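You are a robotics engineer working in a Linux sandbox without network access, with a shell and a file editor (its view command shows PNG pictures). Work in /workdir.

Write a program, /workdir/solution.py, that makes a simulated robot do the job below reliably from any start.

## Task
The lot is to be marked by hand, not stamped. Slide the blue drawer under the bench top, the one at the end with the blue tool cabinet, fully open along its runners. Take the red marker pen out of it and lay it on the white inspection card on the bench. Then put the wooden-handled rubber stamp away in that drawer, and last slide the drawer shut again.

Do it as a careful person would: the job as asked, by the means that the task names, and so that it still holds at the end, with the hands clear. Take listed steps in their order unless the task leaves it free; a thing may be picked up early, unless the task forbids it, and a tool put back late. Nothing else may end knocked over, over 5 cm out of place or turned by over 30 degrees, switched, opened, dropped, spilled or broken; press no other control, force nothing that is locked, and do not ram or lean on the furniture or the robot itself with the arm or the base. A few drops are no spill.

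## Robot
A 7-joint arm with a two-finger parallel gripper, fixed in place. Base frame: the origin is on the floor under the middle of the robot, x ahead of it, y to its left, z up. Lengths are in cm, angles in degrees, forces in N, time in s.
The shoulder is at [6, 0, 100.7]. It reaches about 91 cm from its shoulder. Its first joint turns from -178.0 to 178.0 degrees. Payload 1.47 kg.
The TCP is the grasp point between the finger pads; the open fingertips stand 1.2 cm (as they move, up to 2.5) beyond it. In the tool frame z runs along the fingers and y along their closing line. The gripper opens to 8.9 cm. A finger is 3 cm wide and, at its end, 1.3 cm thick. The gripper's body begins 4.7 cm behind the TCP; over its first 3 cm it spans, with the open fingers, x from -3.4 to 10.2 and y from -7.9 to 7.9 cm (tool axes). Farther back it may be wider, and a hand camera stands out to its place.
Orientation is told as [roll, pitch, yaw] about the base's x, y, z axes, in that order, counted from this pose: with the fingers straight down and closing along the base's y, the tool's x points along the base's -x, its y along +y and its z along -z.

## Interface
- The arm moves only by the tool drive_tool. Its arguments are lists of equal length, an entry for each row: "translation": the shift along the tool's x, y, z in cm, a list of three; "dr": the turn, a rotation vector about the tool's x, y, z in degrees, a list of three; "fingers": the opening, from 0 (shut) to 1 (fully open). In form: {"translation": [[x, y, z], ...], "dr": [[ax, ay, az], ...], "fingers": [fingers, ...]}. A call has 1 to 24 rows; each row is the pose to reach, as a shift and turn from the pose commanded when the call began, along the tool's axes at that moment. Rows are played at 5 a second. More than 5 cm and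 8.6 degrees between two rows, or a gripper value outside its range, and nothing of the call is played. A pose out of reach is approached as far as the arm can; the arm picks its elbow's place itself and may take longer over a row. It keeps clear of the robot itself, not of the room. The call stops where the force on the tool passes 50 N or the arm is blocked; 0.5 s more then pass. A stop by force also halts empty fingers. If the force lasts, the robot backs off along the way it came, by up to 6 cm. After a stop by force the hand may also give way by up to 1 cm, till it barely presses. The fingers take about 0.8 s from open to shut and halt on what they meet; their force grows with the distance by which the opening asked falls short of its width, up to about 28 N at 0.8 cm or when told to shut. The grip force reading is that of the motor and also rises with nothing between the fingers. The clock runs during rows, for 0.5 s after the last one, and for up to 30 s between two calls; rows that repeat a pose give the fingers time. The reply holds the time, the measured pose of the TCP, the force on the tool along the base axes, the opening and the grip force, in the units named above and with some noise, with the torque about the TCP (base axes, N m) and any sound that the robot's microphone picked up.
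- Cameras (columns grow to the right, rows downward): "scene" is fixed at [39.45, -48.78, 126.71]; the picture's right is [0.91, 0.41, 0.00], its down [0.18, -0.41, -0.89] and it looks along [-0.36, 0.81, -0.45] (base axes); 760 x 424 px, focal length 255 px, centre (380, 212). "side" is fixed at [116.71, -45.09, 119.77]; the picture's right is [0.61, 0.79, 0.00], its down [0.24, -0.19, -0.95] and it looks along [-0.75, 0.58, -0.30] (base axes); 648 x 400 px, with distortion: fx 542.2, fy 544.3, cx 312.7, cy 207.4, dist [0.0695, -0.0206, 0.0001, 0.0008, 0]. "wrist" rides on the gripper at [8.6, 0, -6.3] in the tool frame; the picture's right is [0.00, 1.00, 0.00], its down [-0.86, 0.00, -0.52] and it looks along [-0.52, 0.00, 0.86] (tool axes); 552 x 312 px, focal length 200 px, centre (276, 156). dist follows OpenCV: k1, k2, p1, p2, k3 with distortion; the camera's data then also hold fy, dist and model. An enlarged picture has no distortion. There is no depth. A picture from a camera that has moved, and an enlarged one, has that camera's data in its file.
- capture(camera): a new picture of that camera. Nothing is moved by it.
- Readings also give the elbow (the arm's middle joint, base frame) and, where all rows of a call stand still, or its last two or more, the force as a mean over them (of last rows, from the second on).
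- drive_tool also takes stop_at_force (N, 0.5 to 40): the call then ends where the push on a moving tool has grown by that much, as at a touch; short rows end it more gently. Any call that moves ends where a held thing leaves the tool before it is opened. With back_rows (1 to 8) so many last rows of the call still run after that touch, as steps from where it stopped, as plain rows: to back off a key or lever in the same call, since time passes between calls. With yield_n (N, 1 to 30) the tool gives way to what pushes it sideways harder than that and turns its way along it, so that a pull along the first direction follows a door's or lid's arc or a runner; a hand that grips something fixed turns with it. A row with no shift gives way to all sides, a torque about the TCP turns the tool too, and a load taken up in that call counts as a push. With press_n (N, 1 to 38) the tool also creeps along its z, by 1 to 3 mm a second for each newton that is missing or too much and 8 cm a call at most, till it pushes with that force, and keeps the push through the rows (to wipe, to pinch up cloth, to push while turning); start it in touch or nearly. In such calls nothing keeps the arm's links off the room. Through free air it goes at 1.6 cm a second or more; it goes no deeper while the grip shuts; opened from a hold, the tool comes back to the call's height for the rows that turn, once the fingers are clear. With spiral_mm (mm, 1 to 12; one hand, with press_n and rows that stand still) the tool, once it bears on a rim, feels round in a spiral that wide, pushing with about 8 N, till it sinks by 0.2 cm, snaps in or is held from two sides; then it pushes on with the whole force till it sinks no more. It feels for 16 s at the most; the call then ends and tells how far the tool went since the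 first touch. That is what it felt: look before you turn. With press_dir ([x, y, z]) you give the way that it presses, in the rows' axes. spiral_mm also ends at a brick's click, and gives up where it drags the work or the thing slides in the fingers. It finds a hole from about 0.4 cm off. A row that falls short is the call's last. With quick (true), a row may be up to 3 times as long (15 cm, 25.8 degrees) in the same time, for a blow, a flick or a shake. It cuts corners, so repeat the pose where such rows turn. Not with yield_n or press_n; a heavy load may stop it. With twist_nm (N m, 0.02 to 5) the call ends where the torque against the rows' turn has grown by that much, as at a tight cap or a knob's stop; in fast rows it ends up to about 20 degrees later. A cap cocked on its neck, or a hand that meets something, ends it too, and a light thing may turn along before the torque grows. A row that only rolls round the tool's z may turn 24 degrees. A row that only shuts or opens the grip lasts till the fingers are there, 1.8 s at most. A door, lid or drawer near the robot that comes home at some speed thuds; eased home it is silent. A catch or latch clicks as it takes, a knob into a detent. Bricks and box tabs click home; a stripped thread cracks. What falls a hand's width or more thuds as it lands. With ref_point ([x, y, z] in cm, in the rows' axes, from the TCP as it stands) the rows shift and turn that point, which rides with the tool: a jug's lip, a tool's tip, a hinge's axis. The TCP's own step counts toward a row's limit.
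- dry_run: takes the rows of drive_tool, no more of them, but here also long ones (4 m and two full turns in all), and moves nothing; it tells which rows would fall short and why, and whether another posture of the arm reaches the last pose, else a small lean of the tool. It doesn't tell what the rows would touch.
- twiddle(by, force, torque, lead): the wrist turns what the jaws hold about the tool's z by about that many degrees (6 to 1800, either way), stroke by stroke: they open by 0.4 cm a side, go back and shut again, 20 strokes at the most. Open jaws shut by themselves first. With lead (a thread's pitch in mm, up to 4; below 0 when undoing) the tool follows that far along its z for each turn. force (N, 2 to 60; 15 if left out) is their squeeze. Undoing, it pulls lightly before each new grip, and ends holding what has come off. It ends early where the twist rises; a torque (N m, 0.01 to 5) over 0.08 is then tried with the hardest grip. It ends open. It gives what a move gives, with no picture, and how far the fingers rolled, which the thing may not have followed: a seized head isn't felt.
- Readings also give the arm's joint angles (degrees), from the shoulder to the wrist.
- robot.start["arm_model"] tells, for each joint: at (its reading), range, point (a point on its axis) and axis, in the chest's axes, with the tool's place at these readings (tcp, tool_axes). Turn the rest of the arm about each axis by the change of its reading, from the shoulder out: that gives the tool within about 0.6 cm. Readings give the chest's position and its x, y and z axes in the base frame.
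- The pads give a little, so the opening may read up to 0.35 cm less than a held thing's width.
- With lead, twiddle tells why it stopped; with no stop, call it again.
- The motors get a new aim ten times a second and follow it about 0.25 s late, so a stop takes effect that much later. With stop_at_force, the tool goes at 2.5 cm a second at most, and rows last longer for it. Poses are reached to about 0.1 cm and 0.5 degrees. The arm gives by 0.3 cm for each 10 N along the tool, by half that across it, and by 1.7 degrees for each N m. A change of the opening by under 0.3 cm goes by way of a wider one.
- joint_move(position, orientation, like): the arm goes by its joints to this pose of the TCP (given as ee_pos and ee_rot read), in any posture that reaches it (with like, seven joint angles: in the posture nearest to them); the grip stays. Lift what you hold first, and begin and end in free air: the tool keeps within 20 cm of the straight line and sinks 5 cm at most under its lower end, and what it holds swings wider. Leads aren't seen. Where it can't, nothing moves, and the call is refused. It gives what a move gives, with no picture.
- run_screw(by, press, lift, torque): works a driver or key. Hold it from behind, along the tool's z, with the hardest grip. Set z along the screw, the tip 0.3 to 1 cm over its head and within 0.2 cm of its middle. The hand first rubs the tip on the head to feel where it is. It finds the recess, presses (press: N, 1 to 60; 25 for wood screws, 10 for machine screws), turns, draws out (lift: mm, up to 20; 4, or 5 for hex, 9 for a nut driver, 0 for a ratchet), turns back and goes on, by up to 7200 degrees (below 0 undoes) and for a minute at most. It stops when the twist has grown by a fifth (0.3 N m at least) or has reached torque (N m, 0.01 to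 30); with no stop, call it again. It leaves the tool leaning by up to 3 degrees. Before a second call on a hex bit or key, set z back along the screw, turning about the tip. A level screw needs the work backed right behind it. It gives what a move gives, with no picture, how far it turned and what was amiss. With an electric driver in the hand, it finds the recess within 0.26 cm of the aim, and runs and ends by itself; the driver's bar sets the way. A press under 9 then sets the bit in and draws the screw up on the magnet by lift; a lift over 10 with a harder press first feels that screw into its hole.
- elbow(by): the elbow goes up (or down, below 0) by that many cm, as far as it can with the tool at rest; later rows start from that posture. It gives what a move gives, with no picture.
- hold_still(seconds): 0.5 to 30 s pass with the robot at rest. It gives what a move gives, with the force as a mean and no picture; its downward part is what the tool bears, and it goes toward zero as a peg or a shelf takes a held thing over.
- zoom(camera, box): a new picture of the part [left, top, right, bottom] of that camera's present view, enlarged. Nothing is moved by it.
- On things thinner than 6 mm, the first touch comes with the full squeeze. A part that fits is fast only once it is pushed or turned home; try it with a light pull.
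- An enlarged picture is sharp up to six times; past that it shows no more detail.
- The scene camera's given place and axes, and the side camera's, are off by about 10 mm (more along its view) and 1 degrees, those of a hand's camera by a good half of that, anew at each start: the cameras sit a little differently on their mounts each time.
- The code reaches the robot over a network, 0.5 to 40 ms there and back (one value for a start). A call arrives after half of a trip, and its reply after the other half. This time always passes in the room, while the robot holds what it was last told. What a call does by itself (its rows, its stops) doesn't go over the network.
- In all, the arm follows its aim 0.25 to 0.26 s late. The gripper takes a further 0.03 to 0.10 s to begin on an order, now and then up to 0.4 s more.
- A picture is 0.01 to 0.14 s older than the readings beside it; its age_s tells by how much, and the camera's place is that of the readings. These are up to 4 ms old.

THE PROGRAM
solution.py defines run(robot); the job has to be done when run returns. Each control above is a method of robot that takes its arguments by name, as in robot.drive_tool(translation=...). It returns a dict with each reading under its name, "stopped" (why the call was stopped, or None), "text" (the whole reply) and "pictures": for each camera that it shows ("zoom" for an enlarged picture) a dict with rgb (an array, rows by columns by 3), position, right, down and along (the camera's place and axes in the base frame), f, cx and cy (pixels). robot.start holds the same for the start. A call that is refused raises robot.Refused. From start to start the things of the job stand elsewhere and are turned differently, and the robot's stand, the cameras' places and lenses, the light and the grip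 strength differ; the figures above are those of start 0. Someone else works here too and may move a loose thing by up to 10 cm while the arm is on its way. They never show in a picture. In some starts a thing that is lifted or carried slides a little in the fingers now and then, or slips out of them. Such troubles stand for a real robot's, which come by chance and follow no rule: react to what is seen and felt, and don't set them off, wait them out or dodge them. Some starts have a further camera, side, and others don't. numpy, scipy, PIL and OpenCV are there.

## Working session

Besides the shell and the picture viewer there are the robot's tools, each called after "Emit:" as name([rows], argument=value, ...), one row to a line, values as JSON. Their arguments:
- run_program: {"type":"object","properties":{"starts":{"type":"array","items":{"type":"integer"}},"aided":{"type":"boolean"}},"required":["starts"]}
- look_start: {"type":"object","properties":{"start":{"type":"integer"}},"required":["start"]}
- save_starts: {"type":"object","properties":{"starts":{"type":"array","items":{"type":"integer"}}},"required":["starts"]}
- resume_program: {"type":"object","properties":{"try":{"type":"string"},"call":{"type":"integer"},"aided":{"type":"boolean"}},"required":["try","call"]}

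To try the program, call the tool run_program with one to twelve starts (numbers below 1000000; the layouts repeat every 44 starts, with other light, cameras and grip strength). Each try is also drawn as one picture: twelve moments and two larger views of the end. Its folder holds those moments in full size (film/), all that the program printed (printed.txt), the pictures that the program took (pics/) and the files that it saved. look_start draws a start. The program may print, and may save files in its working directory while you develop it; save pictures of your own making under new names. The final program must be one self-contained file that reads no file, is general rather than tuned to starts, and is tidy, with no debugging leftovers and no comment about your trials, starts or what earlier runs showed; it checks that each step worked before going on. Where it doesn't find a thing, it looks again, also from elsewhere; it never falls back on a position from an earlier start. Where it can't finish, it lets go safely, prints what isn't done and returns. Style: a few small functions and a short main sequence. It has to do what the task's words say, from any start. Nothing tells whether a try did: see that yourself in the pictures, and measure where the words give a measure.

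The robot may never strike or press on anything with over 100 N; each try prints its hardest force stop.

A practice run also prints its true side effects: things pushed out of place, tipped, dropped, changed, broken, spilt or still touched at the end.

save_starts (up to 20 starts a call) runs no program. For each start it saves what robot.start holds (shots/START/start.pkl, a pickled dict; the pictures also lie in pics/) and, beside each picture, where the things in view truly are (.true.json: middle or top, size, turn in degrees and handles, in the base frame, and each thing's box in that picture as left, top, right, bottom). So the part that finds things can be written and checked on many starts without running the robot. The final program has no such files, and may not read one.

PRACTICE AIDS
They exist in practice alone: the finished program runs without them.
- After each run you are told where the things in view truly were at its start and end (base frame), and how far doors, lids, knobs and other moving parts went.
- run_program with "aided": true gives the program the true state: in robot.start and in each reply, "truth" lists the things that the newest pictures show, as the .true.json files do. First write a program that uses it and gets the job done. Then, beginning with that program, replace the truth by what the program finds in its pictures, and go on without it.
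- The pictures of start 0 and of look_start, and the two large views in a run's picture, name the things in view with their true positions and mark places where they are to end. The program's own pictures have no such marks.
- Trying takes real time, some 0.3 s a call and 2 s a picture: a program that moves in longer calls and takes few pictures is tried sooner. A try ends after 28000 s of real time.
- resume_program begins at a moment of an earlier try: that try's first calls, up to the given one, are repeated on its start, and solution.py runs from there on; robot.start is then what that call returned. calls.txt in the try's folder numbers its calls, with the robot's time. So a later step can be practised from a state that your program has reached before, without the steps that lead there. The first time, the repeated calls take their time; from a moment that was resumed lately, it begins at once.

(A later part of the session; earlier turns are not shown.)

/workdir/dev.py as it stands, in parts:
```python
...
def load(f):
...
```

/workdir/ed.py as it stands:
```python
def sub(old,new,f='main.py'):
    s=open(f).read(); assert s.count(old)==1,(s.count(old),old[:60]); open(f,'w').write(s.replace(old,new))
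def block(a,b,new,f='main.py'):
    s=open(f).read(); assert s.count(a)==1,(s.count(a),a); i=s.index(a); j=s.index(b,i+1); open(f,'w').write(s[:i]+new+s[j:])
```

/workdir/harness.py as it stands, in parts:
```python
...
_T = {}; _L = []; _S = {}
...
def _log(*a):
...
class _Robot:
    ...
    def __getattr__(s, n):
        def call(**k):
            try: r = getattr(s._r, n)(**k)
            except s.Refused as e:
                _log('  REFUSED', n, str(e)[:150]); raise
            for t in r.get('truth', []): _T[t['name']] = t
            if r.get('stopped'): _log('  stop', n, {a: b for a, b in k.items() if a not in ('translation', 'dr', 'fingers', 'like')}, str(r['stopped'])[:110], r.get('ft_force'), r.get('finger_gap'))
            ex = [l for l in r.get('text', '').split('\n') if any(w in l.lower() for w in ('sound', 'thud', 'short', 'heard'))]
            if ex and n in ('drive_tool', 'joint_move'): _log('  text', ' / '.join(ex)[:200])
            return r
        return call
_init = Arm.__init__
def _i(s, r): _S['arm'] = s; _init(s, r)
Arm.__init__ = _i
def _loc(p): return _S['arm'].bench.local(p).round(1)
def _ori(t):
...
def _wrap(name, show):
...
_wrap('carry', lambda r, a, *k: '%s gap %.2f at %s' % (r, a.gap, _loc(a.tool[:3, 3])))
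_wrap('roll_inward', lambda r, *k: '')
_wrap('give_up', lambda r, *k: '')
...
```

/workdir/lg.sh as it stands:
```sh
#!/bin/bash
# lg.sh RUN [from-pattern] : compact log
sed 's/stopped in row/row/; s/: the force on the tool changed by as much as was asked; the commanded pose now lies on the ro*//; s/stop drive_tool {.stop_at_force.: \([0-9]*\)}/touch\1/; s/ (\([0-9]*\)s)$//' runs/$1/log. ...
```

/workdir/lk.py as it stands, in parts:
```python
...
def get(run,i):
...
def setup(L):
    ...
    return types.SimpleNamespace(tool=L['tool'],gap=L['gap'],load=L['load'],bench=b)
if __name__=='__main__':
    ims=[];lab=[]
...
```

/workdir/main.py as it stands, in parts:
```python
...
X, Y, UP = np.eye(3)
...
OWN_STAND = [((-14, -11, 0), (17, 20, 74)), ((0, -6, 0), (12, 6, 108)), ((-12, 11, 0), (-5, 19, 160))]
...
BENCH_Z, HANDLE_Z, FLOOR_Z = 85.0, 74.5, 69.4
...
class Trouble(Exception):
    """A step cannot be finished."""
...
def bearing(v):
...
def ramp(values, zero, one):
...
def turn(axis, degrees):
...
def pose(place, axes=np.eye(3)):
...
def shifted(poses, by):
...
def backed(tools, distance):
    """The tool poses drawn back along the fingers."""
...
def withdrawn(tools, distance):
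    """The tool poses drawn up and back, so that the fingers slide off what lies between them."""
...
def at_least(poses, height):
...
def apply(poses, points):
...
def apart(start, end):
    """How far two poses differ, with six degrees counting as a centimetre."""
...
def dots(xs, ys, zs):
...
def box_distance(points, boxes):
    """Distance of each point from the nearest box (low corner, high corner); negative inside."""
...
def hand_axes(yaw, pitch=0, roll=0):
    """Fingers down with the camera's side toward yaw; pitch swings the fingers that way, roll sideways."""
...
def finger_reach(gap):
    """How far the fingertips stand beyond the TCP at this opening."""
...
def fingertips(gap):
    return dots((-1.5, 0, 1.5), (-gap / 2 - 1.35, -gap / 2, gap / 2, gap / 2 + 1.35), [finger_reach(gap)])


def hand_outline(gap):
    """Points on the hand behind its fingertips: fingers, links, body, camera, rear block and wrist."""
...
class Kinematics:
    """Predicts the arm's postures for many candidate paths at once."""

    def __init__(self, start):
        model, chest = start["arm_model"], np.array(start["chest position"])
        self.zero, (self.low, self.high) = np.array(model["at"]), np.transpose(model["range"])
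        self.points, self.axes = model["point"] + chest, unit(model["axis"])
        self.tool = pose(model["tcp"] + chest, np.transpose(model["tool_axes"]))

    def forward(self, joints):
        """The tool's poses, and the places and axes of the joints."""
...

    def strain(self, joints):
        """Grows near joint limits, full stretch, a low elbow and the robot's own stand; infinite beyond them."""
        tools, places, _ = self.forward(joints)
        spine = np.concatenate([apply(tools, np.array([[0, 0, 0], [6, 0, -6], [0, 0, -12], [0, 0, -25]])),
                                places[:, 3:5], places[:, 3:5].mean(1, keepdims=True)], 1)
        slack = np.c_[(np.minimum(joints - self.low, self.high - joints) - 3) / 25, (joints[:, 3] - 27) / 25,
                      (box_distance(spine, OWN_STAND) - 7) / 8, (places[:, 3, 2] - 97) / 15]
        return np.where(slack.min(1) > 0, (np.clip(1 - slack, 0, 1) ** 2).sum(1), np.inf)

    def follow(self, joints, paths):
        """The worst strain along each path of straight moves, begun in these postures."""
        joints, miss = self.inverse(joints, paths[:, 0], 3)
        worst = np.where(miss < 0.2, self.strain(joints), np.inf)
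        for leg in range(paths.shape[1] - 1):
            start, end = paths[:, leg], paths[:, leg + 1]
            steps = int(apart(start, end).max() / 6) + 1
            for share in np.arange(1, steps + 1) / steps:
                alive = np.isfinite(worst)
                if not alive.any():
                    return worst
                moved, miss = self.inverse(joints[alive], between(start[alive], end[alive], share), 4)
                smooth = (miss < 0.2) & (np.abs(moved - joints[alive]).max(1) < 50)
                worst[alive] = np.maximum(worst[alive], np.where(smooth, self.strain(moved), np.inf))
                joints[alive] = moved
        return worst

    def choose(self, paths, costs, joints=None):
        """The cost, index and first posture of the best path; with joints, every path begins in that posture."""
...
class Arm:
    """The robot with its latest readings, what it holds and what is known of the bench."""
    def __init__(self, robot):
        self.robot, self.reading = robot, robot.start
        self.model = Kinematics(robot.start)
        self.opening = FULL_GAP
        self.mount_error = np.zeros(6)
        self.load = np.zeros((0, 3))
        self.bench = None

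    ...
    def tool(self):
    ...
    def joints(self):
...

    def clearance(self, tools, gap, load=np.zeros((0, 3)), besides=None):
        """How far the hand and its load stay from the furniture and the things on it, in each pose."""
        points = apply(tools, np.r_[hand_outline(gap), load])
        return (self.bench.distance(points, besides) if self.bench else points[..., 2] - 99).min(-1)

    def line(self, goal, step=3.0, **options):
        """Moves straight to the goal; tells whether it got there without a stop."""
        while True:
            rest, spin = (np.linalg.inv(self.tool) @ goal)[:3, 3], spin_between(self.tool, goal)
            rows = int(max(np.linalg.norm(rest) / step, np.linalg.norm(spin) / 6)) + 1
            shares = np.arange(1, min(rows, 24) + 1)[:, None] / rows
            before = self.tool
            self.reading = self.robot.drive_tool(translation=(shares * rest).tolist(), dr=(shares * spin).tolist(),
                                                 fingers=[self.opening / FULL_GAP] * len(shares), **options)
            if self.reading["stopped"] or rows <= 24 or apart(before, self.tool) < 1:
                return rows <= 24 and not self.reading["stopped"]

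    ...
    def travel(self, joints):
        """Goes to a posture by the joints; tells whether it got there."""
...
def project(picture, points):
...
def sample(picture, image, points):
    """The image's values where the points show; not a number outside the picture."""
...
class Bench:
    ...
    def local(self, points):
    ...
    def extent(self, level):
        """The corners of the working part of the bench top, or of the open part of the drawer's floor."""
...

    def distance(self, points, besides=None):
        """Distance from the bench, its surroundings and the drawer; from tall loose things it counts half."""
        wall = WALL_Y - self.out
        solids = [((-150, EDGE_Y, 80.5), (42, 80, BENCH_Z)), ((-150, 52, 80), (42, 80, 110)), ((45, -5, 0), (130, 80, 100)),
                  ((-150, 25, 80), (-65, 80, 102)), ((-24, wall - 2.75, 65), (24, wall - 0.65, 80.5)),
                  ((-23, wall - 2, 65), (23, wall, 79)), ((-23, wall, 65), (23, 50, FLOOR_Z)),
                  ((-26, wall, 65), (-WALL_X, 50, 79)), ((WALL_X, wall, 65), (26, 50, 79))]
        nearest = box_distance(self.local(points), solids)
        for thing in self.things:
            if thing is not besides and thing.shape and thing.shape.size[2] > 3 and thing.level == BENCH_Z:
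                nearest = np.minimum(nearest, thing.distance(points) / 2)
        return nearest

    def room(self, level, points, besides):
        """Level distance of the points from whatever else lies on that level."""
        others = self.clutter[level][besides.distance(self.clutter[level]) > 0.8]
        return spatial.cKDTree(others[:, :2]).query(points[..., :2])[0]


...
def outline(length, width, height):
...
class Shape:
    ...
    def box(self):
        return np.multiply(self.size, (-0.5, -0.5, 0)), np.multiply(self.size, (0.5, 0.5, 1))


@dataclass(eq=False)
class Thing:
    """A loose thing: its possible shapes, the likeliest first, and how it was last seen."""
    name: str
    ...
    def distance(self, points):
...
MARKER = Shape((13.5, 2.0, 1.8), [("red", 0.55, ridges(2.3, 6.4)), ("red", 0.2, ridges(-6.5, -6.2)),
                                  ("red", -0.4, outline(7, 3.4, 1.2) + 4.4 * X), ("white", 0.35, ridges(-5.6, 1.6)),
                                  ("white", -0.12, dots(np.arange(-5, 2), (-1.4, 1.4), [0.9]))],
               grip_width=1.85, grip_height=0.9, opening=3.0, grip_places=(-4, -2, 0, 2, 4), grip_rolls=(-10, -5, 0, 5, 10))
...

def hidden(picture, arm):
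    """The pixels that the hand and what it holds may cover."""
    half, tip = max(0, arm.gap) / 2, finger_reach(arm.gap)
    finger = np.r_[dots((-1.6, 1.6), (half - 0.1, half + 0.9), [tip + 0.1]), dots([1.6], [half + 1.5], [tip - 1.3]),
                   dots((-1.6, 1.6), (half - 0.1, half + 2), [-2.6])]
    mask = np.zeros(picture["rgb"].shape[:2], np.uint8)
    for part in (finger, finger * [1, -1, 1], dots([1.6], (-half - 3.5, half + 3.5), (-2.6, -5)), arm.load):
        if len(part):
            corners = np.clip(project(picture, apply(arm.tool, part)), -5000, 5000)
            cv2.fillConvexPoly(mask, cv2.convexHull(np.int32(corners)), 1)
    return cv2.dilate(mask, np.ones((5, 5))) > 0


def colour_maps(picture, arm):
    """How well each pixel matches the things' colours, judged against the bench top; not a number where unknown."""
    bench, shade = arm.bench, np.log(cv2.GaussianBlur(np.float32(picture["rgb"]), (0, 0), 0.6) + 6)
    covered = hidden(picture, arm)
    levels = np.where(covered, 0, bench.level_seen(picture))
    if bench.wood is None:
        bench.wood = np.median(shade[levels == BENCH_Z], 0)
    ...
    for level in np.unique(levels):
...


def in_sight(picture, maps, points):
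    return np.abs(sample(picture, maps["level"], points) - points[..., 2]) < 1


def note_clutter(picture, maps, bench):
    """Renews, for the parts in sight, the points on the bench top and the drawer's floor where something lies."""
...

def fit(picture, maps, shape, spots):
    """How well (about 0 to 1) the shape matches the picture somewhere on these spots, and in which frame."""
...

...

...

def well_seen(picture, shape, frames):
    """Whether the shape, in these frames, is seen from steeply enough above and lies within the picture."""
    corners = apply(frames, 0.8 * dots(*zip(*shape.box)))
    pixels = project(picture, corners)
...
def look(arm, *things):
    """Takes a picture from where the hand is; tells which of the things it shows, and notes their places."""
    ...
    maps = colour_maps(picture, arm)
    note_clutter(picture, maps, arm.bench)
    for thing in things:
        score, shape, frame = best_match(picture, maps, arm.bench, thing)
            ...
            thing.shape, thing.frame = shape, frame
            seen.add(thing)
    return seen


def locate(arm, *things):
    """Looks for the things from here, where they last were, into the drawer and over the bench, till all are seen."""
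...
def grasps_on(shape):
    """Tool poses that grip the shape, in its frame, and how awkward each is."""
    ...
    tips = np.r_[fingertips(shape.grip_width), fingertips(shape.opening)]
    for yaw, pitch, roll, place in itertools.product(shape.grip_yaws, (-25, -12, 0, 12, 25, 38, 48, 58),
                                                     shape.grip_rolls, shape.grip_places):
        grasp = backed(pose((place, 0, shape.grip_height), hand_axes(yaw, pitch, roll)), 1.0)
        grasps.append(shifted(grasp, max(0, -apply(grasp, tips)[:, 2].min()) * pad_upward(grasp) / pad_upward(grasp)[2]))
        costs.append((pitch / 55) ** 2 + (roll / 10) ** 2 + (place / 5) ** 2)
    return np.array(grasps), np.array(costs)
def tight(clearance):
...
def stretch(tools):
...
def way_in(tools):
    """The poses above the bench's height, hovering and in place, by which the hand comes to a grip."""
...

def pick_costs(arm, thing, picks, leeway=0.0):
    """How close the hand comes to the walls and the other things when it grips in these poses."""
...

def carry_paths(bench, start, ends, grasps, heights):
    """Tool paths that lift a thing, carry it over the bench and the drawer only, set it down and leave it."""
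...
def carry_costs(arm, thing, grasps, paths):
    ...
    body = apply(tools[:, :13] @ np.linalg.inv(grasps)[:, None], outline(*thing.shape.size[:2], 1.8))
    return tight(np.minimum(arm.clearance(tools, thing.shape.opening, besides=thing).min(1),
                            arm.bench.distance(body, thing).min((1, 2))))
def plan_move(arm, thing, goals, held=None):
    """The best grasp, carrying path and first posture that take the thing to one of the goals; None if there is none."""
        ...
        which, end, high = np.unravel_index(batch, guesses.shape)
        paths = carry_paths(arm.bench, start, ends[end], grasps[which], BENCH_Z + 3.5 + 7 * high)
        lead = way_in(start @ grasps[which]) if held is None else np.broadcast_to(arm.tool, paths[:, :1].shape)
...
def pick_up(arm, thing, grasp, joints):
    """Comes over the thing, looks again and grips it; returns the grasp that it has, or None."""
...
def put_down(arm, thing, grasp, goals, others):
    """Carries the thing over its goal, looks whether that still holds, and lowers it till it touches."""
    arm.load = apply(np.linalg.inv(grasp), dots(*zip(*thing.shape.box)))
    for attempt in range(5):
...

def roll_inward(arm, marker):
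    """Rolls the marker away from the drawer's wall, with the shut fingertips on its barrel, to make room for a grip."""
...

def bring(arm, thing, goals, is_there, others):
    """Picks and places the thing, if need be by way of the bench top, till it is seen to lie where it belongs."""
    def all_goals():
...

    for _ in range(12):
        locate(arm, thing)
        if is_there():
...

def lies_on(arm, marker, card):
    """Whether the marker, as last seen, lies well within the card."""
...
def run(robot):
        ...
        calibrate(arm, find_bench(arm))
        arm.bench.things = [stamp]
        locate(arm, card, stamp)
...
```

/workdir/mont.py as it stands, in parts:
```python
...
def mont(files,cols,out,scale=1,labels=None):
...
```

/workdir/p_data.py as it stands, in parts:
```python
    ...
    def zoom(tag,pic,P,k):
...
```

View /workdir/v/a.png

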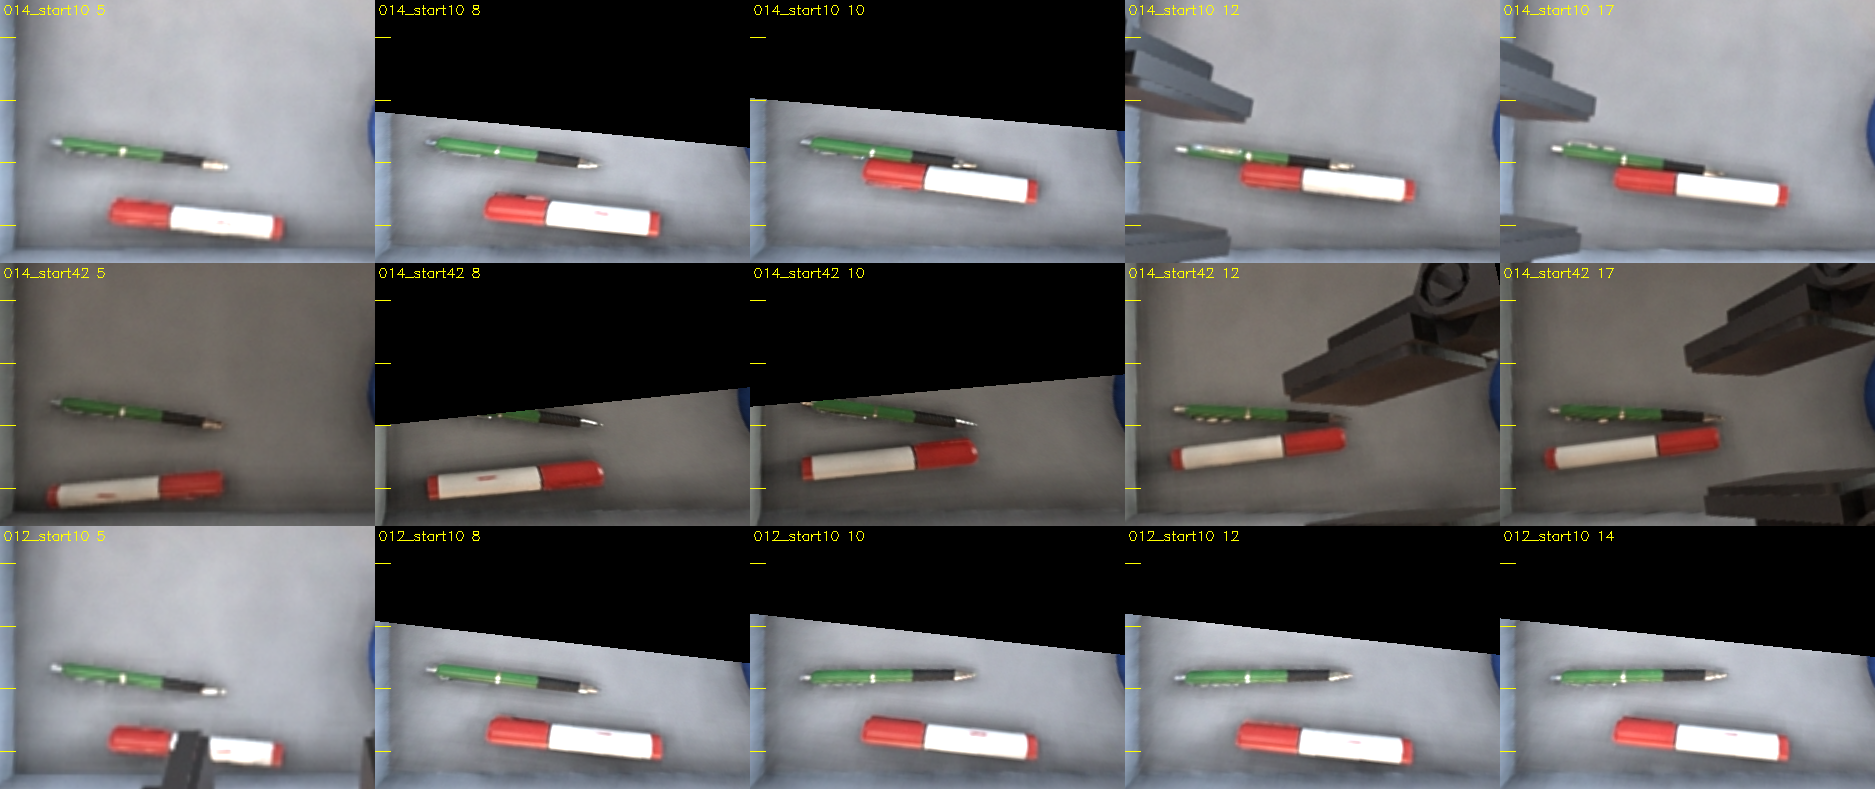

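```bash
cd /workdir && grep -n " 20[0-9]\.[0-9] s" runs/014_start27/calls.txt | tr '\n' ';'; cat > probe.py <<'E'

import pickle
np.set_printoptions(precision=2, suppress=True, linewidth=200)
def run(robot):
    arm = Arm(robot)
    pickle.dump(robot.start, open('state.pkl','wb'))
    for c in ('scene', 'side'):
        try: robot.zoom(camera=c, box=(lambda u: [u[0]-90, u[1]-55, u[0]+90, u[1]+55])(project(robot.capture(camera=c)['pictures'][c], backed(arm.tool,20)[:3,3]).tolist()))
        except Exception as e: print(c, e)
E
(cat main.py probe.py) > solution.py
```

```text
116:116 202.4 s drive_tool;117:117 204.5 s drive_tool;118:118 205.8 s drive_tool;119:119 207.4 s drive_tool;120:120 208.5 s drive_tool;121:121 208.5 s capture;122:122 209.1 s zoom;
```

Emit:
resume_program(try="014_start27", call=117)

```text
start 27: the program ran to its end; ended at 201 s after 4 calls; force stops 0; side effects: bench drawer right is still touched; stamp is still touched; picture: runs/015_start27/film.png
truly, at the start (base frame, cm): right bench drawer middle [87.3, -0.3, 72.6], slid to 0.0 (shut 0.0, open 38.0); inspection card middle [84.5, 0.4, 85.1], turned -162.0 degrees; rubber stamp middle [90.2, 26.3, 88.9], turned -75.0 degrees
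truly, at the end (base frame, cm): right bench drawer middle [60.5, -27.2, 72.6], slid to 38.0 (shut 0.0, open 38.0); inspection card middle [84.4, 0.9, 85.1], turned -164.0 degrees; rubber stamp middle [62.7, -27.2, 76.0], turned -92.0 degrees; bench drawer right top [65.1, -22.6, 69.4], turned -45.0 degrees; ruler middle [67.2, -20.5, 69.5], turned -43.0 degrees; pen middle [52.2, -22.5, 69.9], turned -53.0 degrees; masking tape middle [65.8, -38.9, 70.6], turned -45.0 degrees; insulating tape middle [64.3, -4.9, 70.3], turned -45.0 degrees
truly, parts that move: right bench drawer slides from 0 (shut) to 380 (open) mm: 0 at the start, 0 to 380 on the way, 380 at the end
```

```bash
cd /workdir && ls runs/015_start27/pics | tail -8; cat > t25.py <<'E'
import json,glob,types
exec(open('lk.py').read().split("if __name__")[0])
S=pickle.load(open('runs/015_start27/state.pkl','rb')); arm=Arm(types.SimpleNamespace(start=S))
b=setup(get('014_start27',20)).bench
t,pl,ax=arm.model.forward(arm.joints[None]); print(arm.joints, b.local(pl[0]), b.distance(pl[0]), (b.frame[:3,:3].T@arm.tool[:3,:3]).T, b.local(arm.tool[:3,3]))
print((pl[0]-t[0,:3,3])@t[0,:3,:3], arm.model.points, arm.model.axes)
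ims=[]
for n in sorted(glob.glob('runs/015_start27/pics/*zoom.json'))[-2:]:
    j=json.load(open(n)); p={k:(np.array(v) if isinstance(v,list) else v) for k,v in j.items()}
    im=cv2.imread(n.replace('json','png'))
    for u in project(p,apply(arm.tool,hand_outline(3))): cv2.circle(im,tuple(np.int32(u)),1,(0,0,255),-1)
    for u in project(p,pl[0]): cv2.circle(im,tuple(np.int32(u)),4,(0,255,0),-1)
    ims.append(im)
mont(ims,2,'v/a.png',1.2)
E
python3 t25.py
```

```text
145_scene.json
145_scene.png
146_zoom.json
146_zoom.png
147_side.json
147_side.png
148_zoom.json
148_zoom.png
[ -0.1  59.5 -44.6 118.2 -33.2 -64.5  43.2] [[-57.84 -37.14 100.71]
 [-57.84 -37.14 100.71]
 [-39.91 -19.37 115.58]
 [-35.97 -20.65 112.36]
 [-16.28 -34.6   86.85]
 [-16.28 -34.6   86.85]
 [ -9.91 -24.05  86.54]] [38.85 38.85 36.97 34.82  6.35  6.35 10.71] [[ 0.42  0.29  0.86]
 [ 0.56 -0.83  0.01]
 [ 0.71  0.47 -0.51]] [  0.79 -16.91  78.85]
[[-12.05 -15.78 -62.68]
 [-12.05 -15.78 -62.68]
 [ 13.53 -20.39 -49.14]
 [ 12.06 -17.15 -45.27]
 [ -5.54   5.19 -24.68]
 [ -5.54   5.19 -24.68]
 [ -0.    -0.   -14.98]] [[  5.98   0.02 100.71]
 [  5.98   0.02 100.71]
 [ -0.19 -21.21 119.94]
 [  4.06 -19.91 122.74]
 [ 33.11  -1.97 130.95]
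 [ 33.11  -1.97 130.95]
 [ 39.04   2.77 121.25]] [[ 0.    0.    1.  ]
 [-0.96  0.28  0.  ]
 [-0.21 -0.72  0.66]
 [-0.55  0.64  0.53]
 [ 0.78  0.62  0.05]
 [-0.62  0.78 -0.  ]
 [ 0.   -0.   -1.  ]]
```

View /workdir/v/a.png

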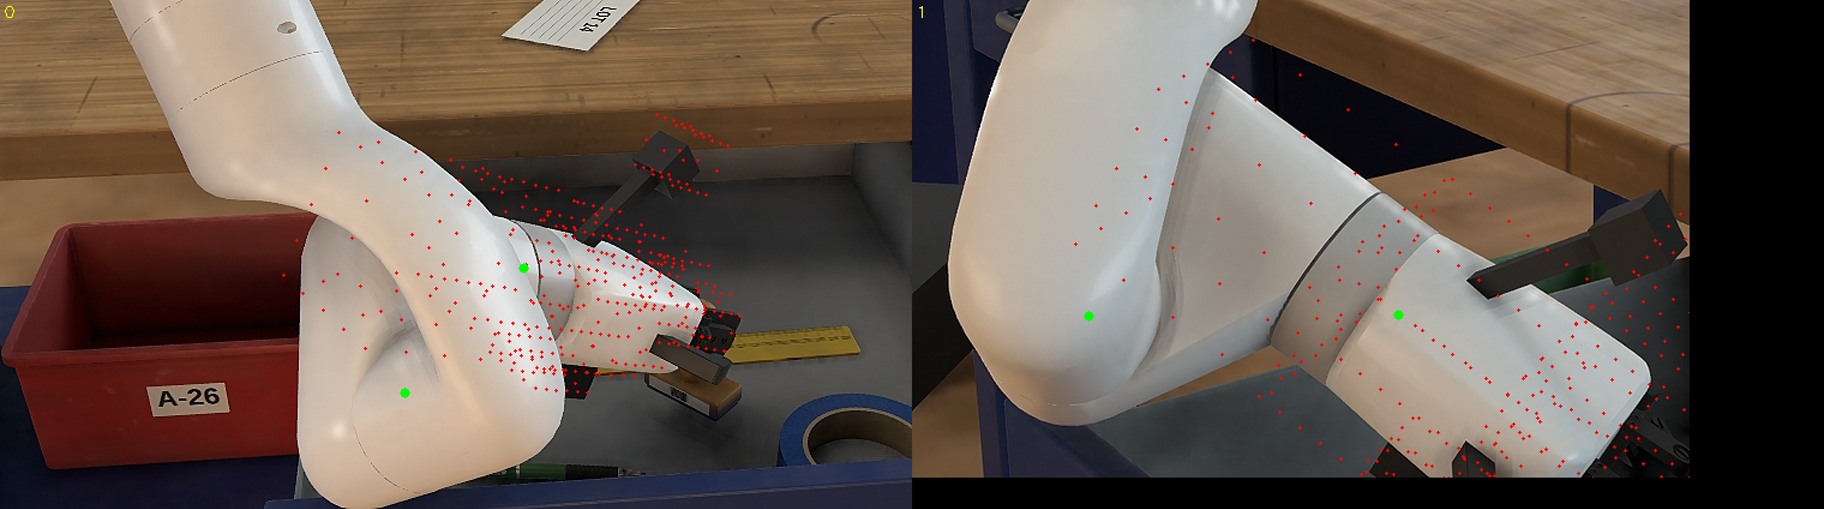

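View /workdir/runs/014_start27/film.png

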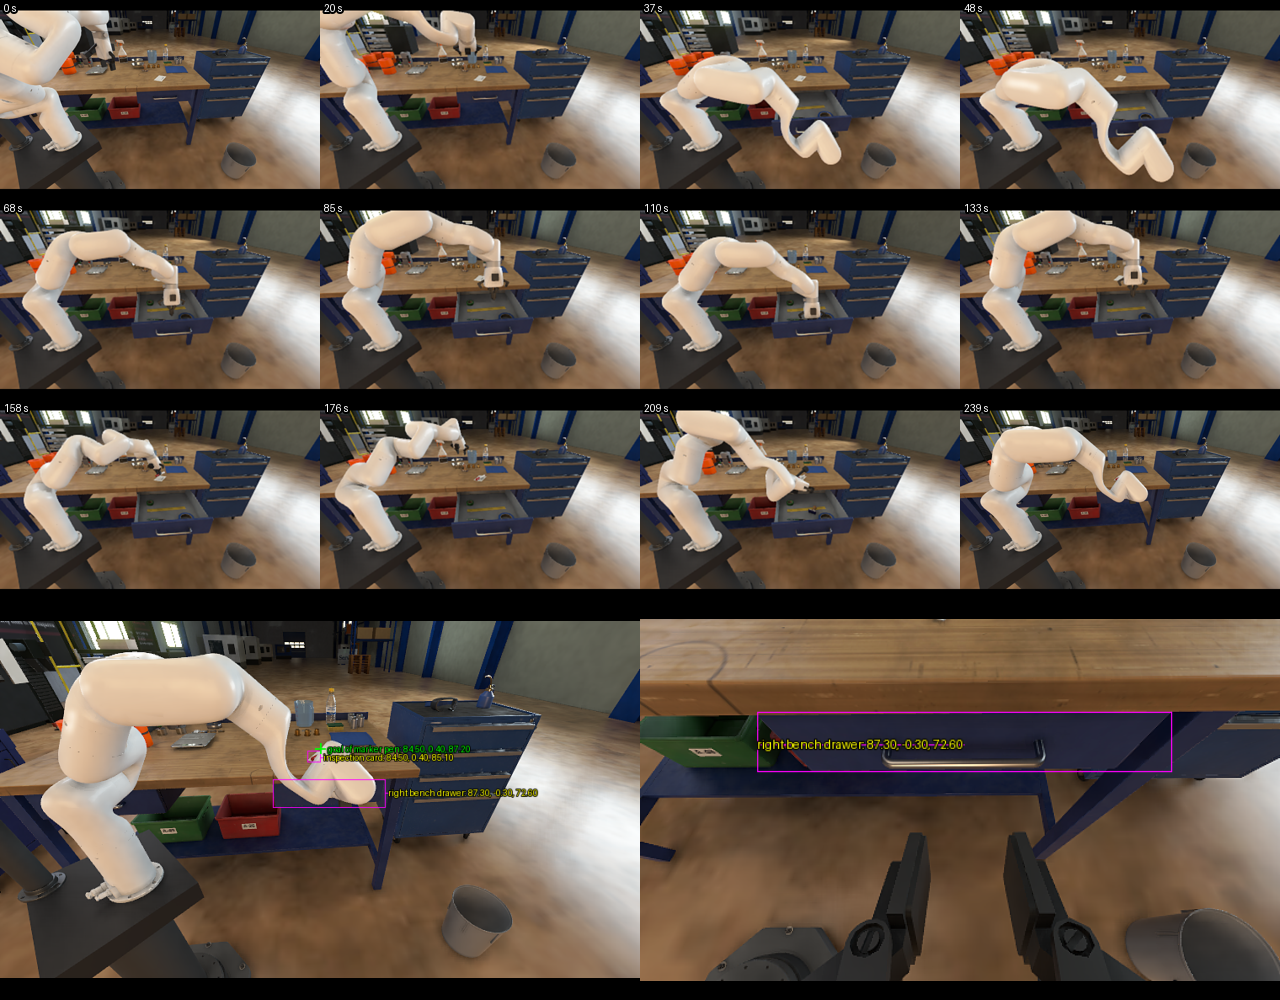

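```bash
cd /workdir && python3 - <<'E'
import cv2,glob
from mont import mont
ims=[];lab=[]
for run in ('014_start27','015_start27'):
  for f in sorted(glob.glob(f'runs/{run}/film/*.png'))[-4:]:
    im=cv2.imread(f); h,w=im.shape[:2]; ims.append(cv2.resize(im[int(h*.3):int(h*.5),int(w*.42):int(w*.6)],(440,275),interpolation=cv2.INTER_CUBIC)); lab.append(f[5:])
ims+= [cv2.resize(cv2.imread(f),(440,275)) for f in ('runs/015_start27/pics/145_scene.png','runs/015_start27/pics/147_side.png','runs/015_start27/pics/146_zoom.png')]; lab+=['','','']
mont(ims,4,'v/a.png',1,lab)
E
./lg.sh 014_start27 'see#20' | head -20
```

```text
  166   see#20 marker f200 1.01  [-2.1 18.5 85. ] yaw -132 err [0.02 0.04] 1 tilt 162
  166   see#21 card f200 0.74  [-2.3 18.6 85. ] yaw 64 err [0.1  0.12] 2 tilt 0
  166   see#22 stamp f200 0.21 FALLEN [-6.2 13.9 85. ] yaw -34 err [ 10.42 -27.01] -4 tilt 0
  172   see#23 stamp f200 0.62  [-16.6  40.8  85. ] yaw 153 err [ 0.02 -0.03] 3 tilt 0
  172   see#24 stamp f615 0.80  [-16.6  40.8  85. ] yaw 150 err [ 0.06 -0.09] 0 tilt 0
  172 plan_move stamp  grasp [0.1 0.8 6.7] tilt 58 -> [  1.1 -16.2  69.4] carry z 88
  180   see#25 stamp f200 0.71  [-16.6  40.9  85. ] yaw 155 err [ 0.1 -0. ] 5 tilt 0
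  180   see#26 stamp f529 0.81  [-16.6  40.8  85. ] yaw -29 err [ 0.06 -0.11] 1 tilt 0
  188 pick_up True gap 3.05
  188 plan_move stamp held grasp [-0.2 -0.8  6.7] tilt 58 -> [  1.1 -16.2  69.4] carry z 88
  199 carry True gap 3.05 at [  0.4 -16.7  95.1]
  199 plan_move stamp held grasp [-0.2 -0.8  6.7] tilt 58 -> [  1.1 -16.2  69.4] carry z 88
  202 carry True gap 3.05 at [  0.6 -16.7  78.6]
  202   touch3 row 4: the arm was blocked (hand on something outside); the commanded pose is now the measured one [0.0, 1.2, -0.2] 3.05
  208   see#27 stamp f200 0.78 FALLEN [  5.2 -11.7  69.4] yaw -128 err [-0.12 -0.44] 86 tilt 86
  208   see#28 stamp f719 0.91 FALLEN [  4.8 -11.5  69.4] yaw -123 err [-0.55 -0.24] -88 tilt 86
  208 handle_grasp out 38.0 reach 0.0 tilt 58 j [-71.  56.   1.  74.  49.  87. -46.]
  232   touch10 row 7 [-0.7, -0.4, 0.0] 1.14
  236 slide_drawer done
  239 sight_handle err [-0.02 -0.03  0.  ] dir 0.15
```

View /workdir/v/a.png

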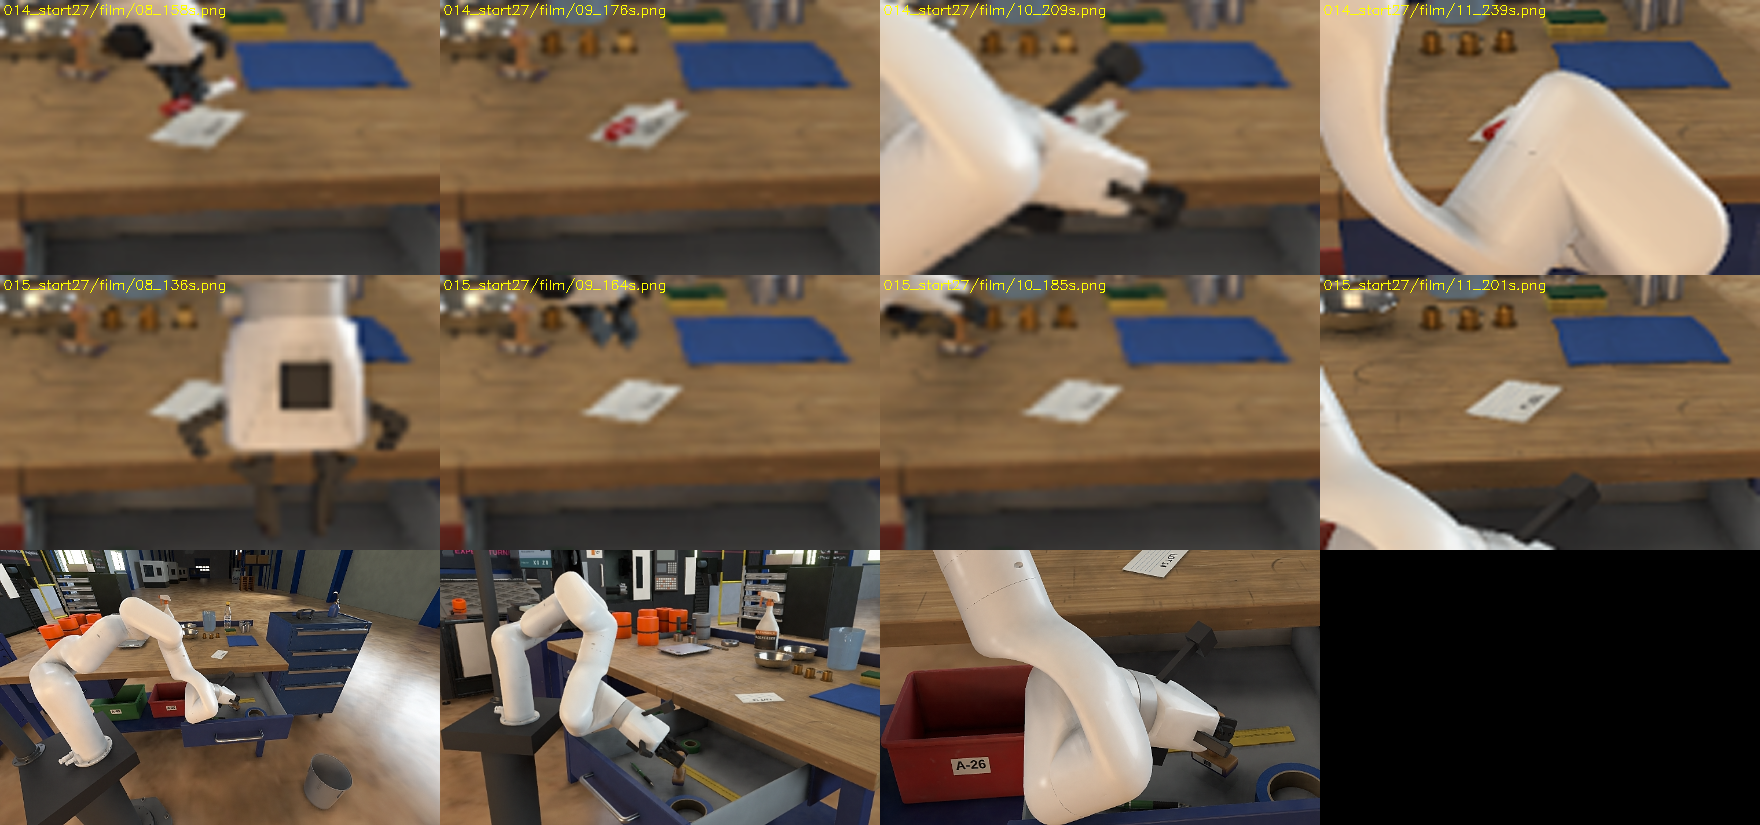

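```bash
cd /workdir && python3 - <<'E'
from ed import *
# ---- links
sub('''    def __init__(self, start):
        model, chest''','''    def __init__(self, start, distance):
        self.distance = distance
        model, chest''')
block('    def strain(self, joints):','    def follow(self','''    def strain(self, joints):
        """Grows near joint limits, full stretch, a low elbow, the robot's stand and the bench; infinite beyond them."""
        tools, places, axes = self.forward(joints)
        elbow, wrist, flange = places[:, 3], places[:, 5], places[:, 6]
        hand = apply(tools, np.array([[0, 0, 0], [6, 0, -6], [0, 0, -12], [0, 0, -25]]))
        spine = np.concatenate([hand, np.stack([elbow, (elbow + wrist) / 2, wrist], 1)], 1)
        housings = np.stack([wrist - 6 * axes[:, 5], wrist, wrist + 6 * axes[:, 5], (wrist + flange) / 2,
                             (elbow + 2 * wrist) / 3], 1)
        slack = np.c_[(np.minimum(joints - self.low, self.high - joints) - 3) / 25, (joints[:, 3] - 27) / 25,
                      (box_distance(spine, OWN_STAND) - 7) / 8, (elbow[:, 2] - 97) / 15,
                      (self.distance(housings).min(1) - 6.8) / 4]
        return np.where(slack.min(1) > 0, (np.clip(1 - slack, 0, 1) ** 2).sum(1), np.inf)

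''')
sub('Kinematics(robot.start)','Kinematics(robot.start, self.distance)')
block('    def clearance(self, tools','    def line(self','''    def distance(self, points, besides=None):
        """Distance from the furniture and the things on it; till they are known, from a safe height."""
        return self.bench.distance(points, besides) if self.bench else points[..., 2] - 99

    def clearance(self, tools, gap, besides=None):
        """How far the hand stays from everything, in each pose."""
        return self.distance(apply(tools, hand_outline(gap)), besides).min(-1)

''')
sub('''"""Distance from the bench, its surroundings and the drawer; from tall loose things it counts half."""''','''"""Distance from the bench, its surroundings, the drawer and, with a margin, the job's things on the bench top."""''')
sub('''thing.shape and thing.shape.size[2] > 3 and thing.level == BENCH_Z:
                nearest = np.minimum(nearest, thing.distance(points) / 2)''','''thing.shape and thing.level == BENCH_Z:
                nearest = np.minimum(nearest, 0.8 * thing.distance(points) - 0.6)''')
sub('arm.bench.things = [stamp]','arm.bench.things = [marker, stamp]')
sub('BENCH_Z + 3.5 + 7 * high','BENCH_Z + 4.5 + 6 * high')
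# ---- clutter
sub('besides.distance(self.clutter[level]) > 0.8]','besides.distance(self.clutter[level]) > 0.3]')
block('def hidden(picture, arm):','def colour_maps(','''def silhouettes(picture, bodies):
    """The pixels that these convex bodies may cover."""
    mask = np.zeros(picture["rgb"].shape[:2], np.uint8)
    for corners in bodies:
        if len(corners):
            cv2.fillConvexPoly(mask, cv2.convexHull(np.int32(np.clip(project(picture, corners), -5000, 5000).round())), 1)
    return cv2.dilate(mask, np.ones((5, 5))) > 0


def hidden(picture, arm):
    """The pixels that the hand and what it holds may cover."""
    half, tip = max(0, arm.gap) / 2, finger_reach(arm.gap)
    finger = np.r_[dots((-1.6, 1.6), (half - 0.1, half + 0.9), [tip + 0.1]), dots([1.6], [half + 1.5], [tip - 1.3]),
                   dots((-1.6, 1.6), (half - 0.1, half + 2), [-2.6])]
    parts = finger, finger * [1, -1, 1], dots([1.6], (-half - 3.5, half + 3.5), (-2.6, -5)), arm.load
    return silhouettes(picture, [apply(arm.tool, part) for part in parts])


''')
block('def in_sight(','def fit(','''def note_clutter(picture, maps, bench, things):
    """Renews, for the parts in sight, the points where something other than these things lies."""
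    other = maps["clutter"] * ~silhouettes(picture, [apply(thing.frame, thing.shape.corners) for thing in things])
    for level, known in bench.clutter.items():
        grid = bench.grid(*bench.extent(level), level + 0.5, 0.3)
        if grid.size:
            new, old = (np.abs(sample(picture, maps["level"], points) - level) < 0.1 for points in (grid, known))
            bench.clutter[level] = np.r_[known[~old], grid[new & (sample(picture, other, grid) > 0.5)]]


''')
sub('''(0.5, 0.5, 1))
''','''(0.5, 0.5, 1))

    @property
    def corners(self):
        return dots(*zip(*self.box))
''')
sub('0.8 * dots(*zip(*shape.box))','0.8 * shape.corners')
sub('dots(*zip(*thing.shape.box))','thing.shape.corners')
sub('''    note_clutter(picture, maps, arm.bench)
    for thing in things:''','''    for thing in things:''')
sub('''            seen.add(thing)
    return seen''','''            seen.add(thing)
    note_clutter(picture, maps, arm.bench, seen)
    return seen''')
sub('costs.append((pitch / 55) ** 2 + (roll / 10) ** 2 + (place / 5) ** 2)','costs.append((pitch / 55) ** 2 + 1.2 * (roll / 10) ** 2 + abs(pitch * roll) / 200 + (place / 6) ** 2)')
block('def pick_costs(','def carry_paths(','''def crowding(bench, thing, points):
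    """The cost of coming near the other things that lie beside this one with any of the low points."""
    room = np.where(points[..., 2] < thing.level + 2.5, bench.room(thing.level, points, thing), 9).min(-1)
    return 8 * ramp(room, 0.6, 0.15) + ramp(room, 1.5, 0.5)


def pick_costs(arm, thing, picks, leeway=0.0):
    """How close the hand comes to the walls and the other things when it grips in these poses."""
    opening, path = thing.shape.opening, way_in(picks)
    poses = np.concatenate([path, np.stack([withdrawn(picks, 4), shifted(picks, 4 * UP), shifted(picks, 9 * UP)], 1)], 1)
    walls = tight(arm.clearance(poses, opening, thing).min(1) + leeway)
    fingers = np.concatenate([fingertips(opening) - back * UP for back in (0, 1, 2, 3)])
    tried = sum(2 * ramp(apart(picks, failed), 5, 1) for failed in thing.failed_grips)
    return walls + crowding(arm.bench, thing, apply(picks, fingers)) + stretch(picks) + tried


''')
sub('''    return dots((-1.5, 0, 1.5), (-gap / 2 - 1.35, -gap / 2, gap / 2, gap / 2 + 1.35), [finger_reach(gap)])''',
'''    across = gap / 2 + np.array([0, 0.7, 1.35])
    return dots((-1.5, -0.5, 0.5, 1.5), np.r_[-across, across], [finger_reach(gap)])''')
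sub('arm.clearance(tools, thing.shape.opening, besides=thing)','arm.clearance(tools, thing.shape.opening, thing)')
block('def roll_inward(','def bring(','''def roll_wanted(arm, marker):
    """The sideways shift that is worth making to give the fingers room beside the marker; it may be none."""
    grasps, costs = grasps_on(MARKER)
    grasps, costs = grasps[costs < 2.5], costs[costs < 2.5]

    def difficulty(shift):
        frame = shifted(marker.frame, shift * marker.frame[:3, 1])
        body = apply(frame, outline(13.5, 1.7, 0.9))
        bumps = crowding(arm.bench, marker, body) + 9 * (arm.bench.distance(body, marker).min() < 0.3) if shift else 0
        return min(9, (costs + pick_costs(arm, marker, frame @ grasps)).min()), bumps

    best, worth = 0, difficulty(0)[0] - 1.2
    for sign in (1, -1) if worth > 0.5 else ():
        shifts = sign * np.arange(0.3, 4, 0.3)
        grips, bumps = np.transpose([difficulty(shift) for shift in shifts])
        totals = ndimage.uniform_filter1d(grips + np.maximum.accumulate(bumps) / 2, 3) + 0.2 * np.abs(shifts)
        if totals.min() < worth:
            best, worth = shifts[totals.argmin()], totals.min()
    return best


def roll(arm, marker, shift):
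    """Rolls the marker sideways under the shut fingertips, by this much or as far as they reach."""
    along, way = marker.frame[:3, 0], np.sign(shift) * marker.frame[:3, 1]
    paths, costs = [], []
    for side, lean, place, lead in itertools.product((0, 180), (0, 4, 8, 12), (-5, -3, 0, 3), np.arange(-0.8, 1.3, 0.25)):
        tip, stroke = turn(np.cross(UP, way), lean), min(abs(shift), lead + 1.2)
        contact = marker.place + 0.87 * UP + place * along + tip @ (0.87 * UP - lead * way)
        touch = backed(pose(contact, tip @ hand_axes(bearing(way) + side)), finger_reach(0))
        paths.append([*way_in(touch), shifted(touch, stroke * (way + tip @ way))])
        costs.append(2 * (abs(shift) - stroke) + (lean / 10) ** 2 + place / 10 + 0.3 * abs(lead - stroke / 2))
    paths = np.array(paths)
    _, index, joints = arm.model.choose(paths, costs + tight(arm.clearance(paths, 0, marker).min(1)))
    if joints is None:
        return False
    arm.fingers(0)
    touch, end = paths[index, 2:]
    if arm.travel(joints) and arm.line(withdrawn(touch, 8)):
        before = marker.frame
        if look(arm, marker) and apart(before, marker.frame) < 1.5:
            error = (marker.place - before[:3, 3]) @ way * way
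            arm.line(withdrawn(shifted(touch, error), -0.4), 0.4, stop_at_force=2)
            if abs(arm.tool[2, 3] - touch[2, 3]) < 0.6:
                arm.fingers(0, press_n=4)
                arm.line(shifted(arm.tool, (end - touch)[:3, 3]), 0.25)
                arm.line(shifted(arm.tool, 0.6 * UP), 0.1)
            arm.line(withdrawn(arm.tool, 8), 1.5)
        arm.line(at_least(arm.tool, BENCH_Z + 9))
    return True


''')
block('    for _ in range(12):\n        locate(arm, thing)','def lies_on(','''    for attempt in range(14):
        locate(arm, thing)
        if is_there():
            return
        shift = roll_wanted(arm, thing) if thing.shape is MARKER and attempt % 7 < 6 else 0
        if shift and roll(arm, thing, shift):
            continue
        plan = plan_move(arm, thing, all_goals())
        if plan is None:
            raise Trouble(f"the {thing.name} is out of reach")
        grasp = pick_up(arm, thing, plan[0], plan[2])
        if grasp is not None:
            put_down(arm, thing, grasp, all_goals, others)
    raise Trouble(f"the {thing.name} does not stay in its place")


''')
sub('for yaw, pitch, roll, place in itertools.product(shape.grip_yaws','for yaw, pitch, lean, place in itertools.product(shape.grip_yaws')
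sub('hand_axes(yaw, pitch, roll)), 1.0)','hand_axes(yaw, pitch, lean)), 1.0)')
sub('1.2 * (roll / 10) ** 2 + abs(pitch * roll) / 200','1.2 * (lean / 10) ** 2 + abs(pitch * lean) / 200')
sub('def roll(arm, marker, shift)','def roll_aside(arm, marker, shift)')
sub('if shift and roll(arm','if shift and roll_aside(arm')
sub("_wrap('roll_inward', lambda r, *k: '')","_wrap('roll_aside', lambda r, a, m, s: '%s %.1f' % (r, s))\n_wrap('roll_wanted', lambda r, *k: '%.1f' % r)",'harness.py')
sub("""            for t in r.get('truth', []): _T[t['name']] = t
""","""            for t in r.get('truth', []):
                o = _T.get(t['name']); a = _S.get('arm')
                if o and a and a.bench and 'centre' in t and not len(a.load) and t['name'] != 'right bench drawer' and a.bench.out == _S.get(t['name']):
                    d = np.subtract(t['centre'], o['centre'])
                    if np.linalg.norm(d) > 0.25 and (np.linalg.norm(d) < 12 or t['name'] not in ('marker pen', 'rubber stamp')): _log('  MOVED', t['name'], (d @ a.bench.frame[:3, :3]).round(1), t.get('tilt'))
                _T[t['name']] = t
                if a and a.bench: _S[t['name']] = a.bench.out
            if n == 'drive_tool' and k['fingers'][0] == 0 and (_S.get('f', 0) > 0 or 'press_n' in k or _S.get('p')): _log('  shut gap', r['finger_gap'], r['ft_force'], 'z %.2f' % r['ee_pos'][2])
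            if n == 'drive_tool': _S['f'] = k['fingers'][0]; _S['p'] = 'press_n' in k
""",'harness.py')
E
cat main.py harness.py > solution.py; python3 -c "import solution"
```

```text
(no output)
```

Emit:
run_program(starts=[10,27,42,0], aided=true)

```text
start 10: the program ran to its end; ended at 273 s after 136 calls; force stops 0; side effects: none; picture: runs/016_start10/film.png
truly, at the start (base frame, cm): right bench drawer middle [56.5, -67.0, 72.6], slid to 0.0 (shut 0.0, open 38.0); inspection card middle [65.3, -53.3, 85.1], turned -167.0 degrees; rubber stamp middle [62.6, -65.4, 88.9], turned -105.0 degrees
truly, at the end (base frame, cm): right bench drawer middle [56.5, -67.0, 72.6], slid to 0.0 (shut 0.0, open 38.0); marker pen middle [65.4, -53.2, 86.0], turned 163.0 degrees; inspection card middle [65.4, -53.3, 85.1], turned -167.0 degrees; rubber stamp middle [58.2, -65.5, 73.3], turned -106.0 degrees; masking tape middle [52.0, -79.0, 70.6], turned -90.0 degrees
truly, parts that move: right bench drawer slides from 0 (shut) to 380 (open) mm: 0 at the start, 0 to 380 on the way, 0 at the end; parts scale tare button slides from 0 (shut) to 2 (open) mm: -0 at the start, -0 to -0 on the way, -0 at the end
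The job is done.

start 27: the program ran to its end; ended at 208 s after 110 calls; force stops 0; side effects: none; picture: runs/016_start27/film.png
truly, at the start (base frame, cm): right bench drawer middle [87.3, -0.3, 72.6], slid to 0.0 (shut 0.0, open 38.0); inspection card middle [84.5, 0.4, 85.1], turned -162.0 degrees; rubber stamp middle [90.2, 26.3, 88.9], turned -75.0 degrees
truly, at the end (base frame, cm): right bench drawer middle [87.3, -0.3, 72.6], slid to 0.0 (shut 0.0, open 38.0); inspection card middle [84.5, 0.4, 85.1], turned -162.0 degrees; rubber stamp middle [89.0, 0.0, 73.3], turned -48.0 degrees; masking tape middle [92.6, -12.0, 70.6], turned -45.0 degrees; pen middle [79.1, 4.4, 69.9], turned -53.0 degrees
truly, parts that move: right bench drawer slides from 0 (shut) to 380 (open) mm: 0 at the start, 0 to 380 on the way, 0 at the end
The job is done.

start 42: the program ran to its end; ended at 56 s after 36 calls; force stops 0; side effects: none; picture: runs/016_start42/film.png
truly, at the start (base frame, cm): right bench drawer middle [61.5, -52.0, 72.6], slid to 0.0 (shut 0.0, open 38.0); inspection card middle [79.6, -42.6, 85.1], turned -164.0 degrees; rubber stamp middle [50.3, -43.5, 88.9], turned -152.0 degrees
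truly, at the end (base frame, cm): right bench drawer middle [23.5, -52.0, 72.6], slid to 38.0 (shut 0.0, open 38.0); marker pen middle [11.4, -40.0, 70.3], turned -85.0 degrees; inspection card middle [79.6, -42.6, 85.1], turned -164.0 degrees; rubber stamp middle [50.3, -43.5, 88.9], turned -152.0 degrees; bench drawer right top [30.0, -52.0, 69.4], turned -90.0 degrees; masking tape middle [19.0, -64.0, 70.6], turned -90.0 degrees; pen middle [17.4, -40.0, 69.9], turned -98.0 degrees; ruler middle [33.0, -52.0, 69.5], turned -88.0 degrees; insulating tape middle [42.0, -39.0, 70.3], turned -90.0 degrees
truly, parts that move: right bench drawer slides from 0 (shut) to 380 (open) mm: 0 at the start, 0 to 380 on the way, 380 at the end; parts scale tare button slides from 0 (shut) to 2 (open) mm: -0 at the start, -0 to -0 on the way, -0 at the end
Stopped because the marker is out of reach. Not done: lay the marker on the card, put the stamp in the drawer, shut the drawer.

start 0: the program ran to its end; ended at 360 s after 164 calls; force stops 1, the hardest at 50 N; side effects: none; picture: runs/016_start0/film.png
truly, at the start (base frame, cm): right bench drawer middle [62.0, 51.5, 72.6], slid to 0.0 (shut 0.0, open 38.0); inspection card middle [41.4, 39.3, 85.1], turned -74.0 degrees; rubber stamp middle [37.0, 48.6, 88.9], turned 0.0 degrees
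truly, at the end (base frame, cm): right bench drawer middle [62.0, 14.5, 72.6], slid to 36.96 (shut 0.0, open 38.0); marker pen middle [50.0, 5.2, 70.3], turned 5.0 degrees; inspection card middle [41.4, 39.3, 85.1], turned -74.0 degrees; rubber stamp middle [37.0, 48.6, 88.9], turned 0.0 degrees; bench drawer right top [62.0, 21.0, 69.4], turned 0.0 degrees; pen middle [50.0, 8.9, 69.9], turned -8.0 degrees; ruler middle [62.0, 24.0, 69.5], turned 2.0 degrees; insulating tape middle [49.0, 33.0, 70.3], turned 0.0 degrees; masking tape middle [74.0, 10.0, 70.6], turned 0.0 degrees
truly, parts that move: right bench drawer slides from 0 (shut) to 380 (open) mm: 0 at the start, 0 to 380 on the way, 369.6 at the end
Stopped because the marker does not stay in its place. Not done: lay the marker on the card, put the stamp in the drawer, shut the drawer.
```

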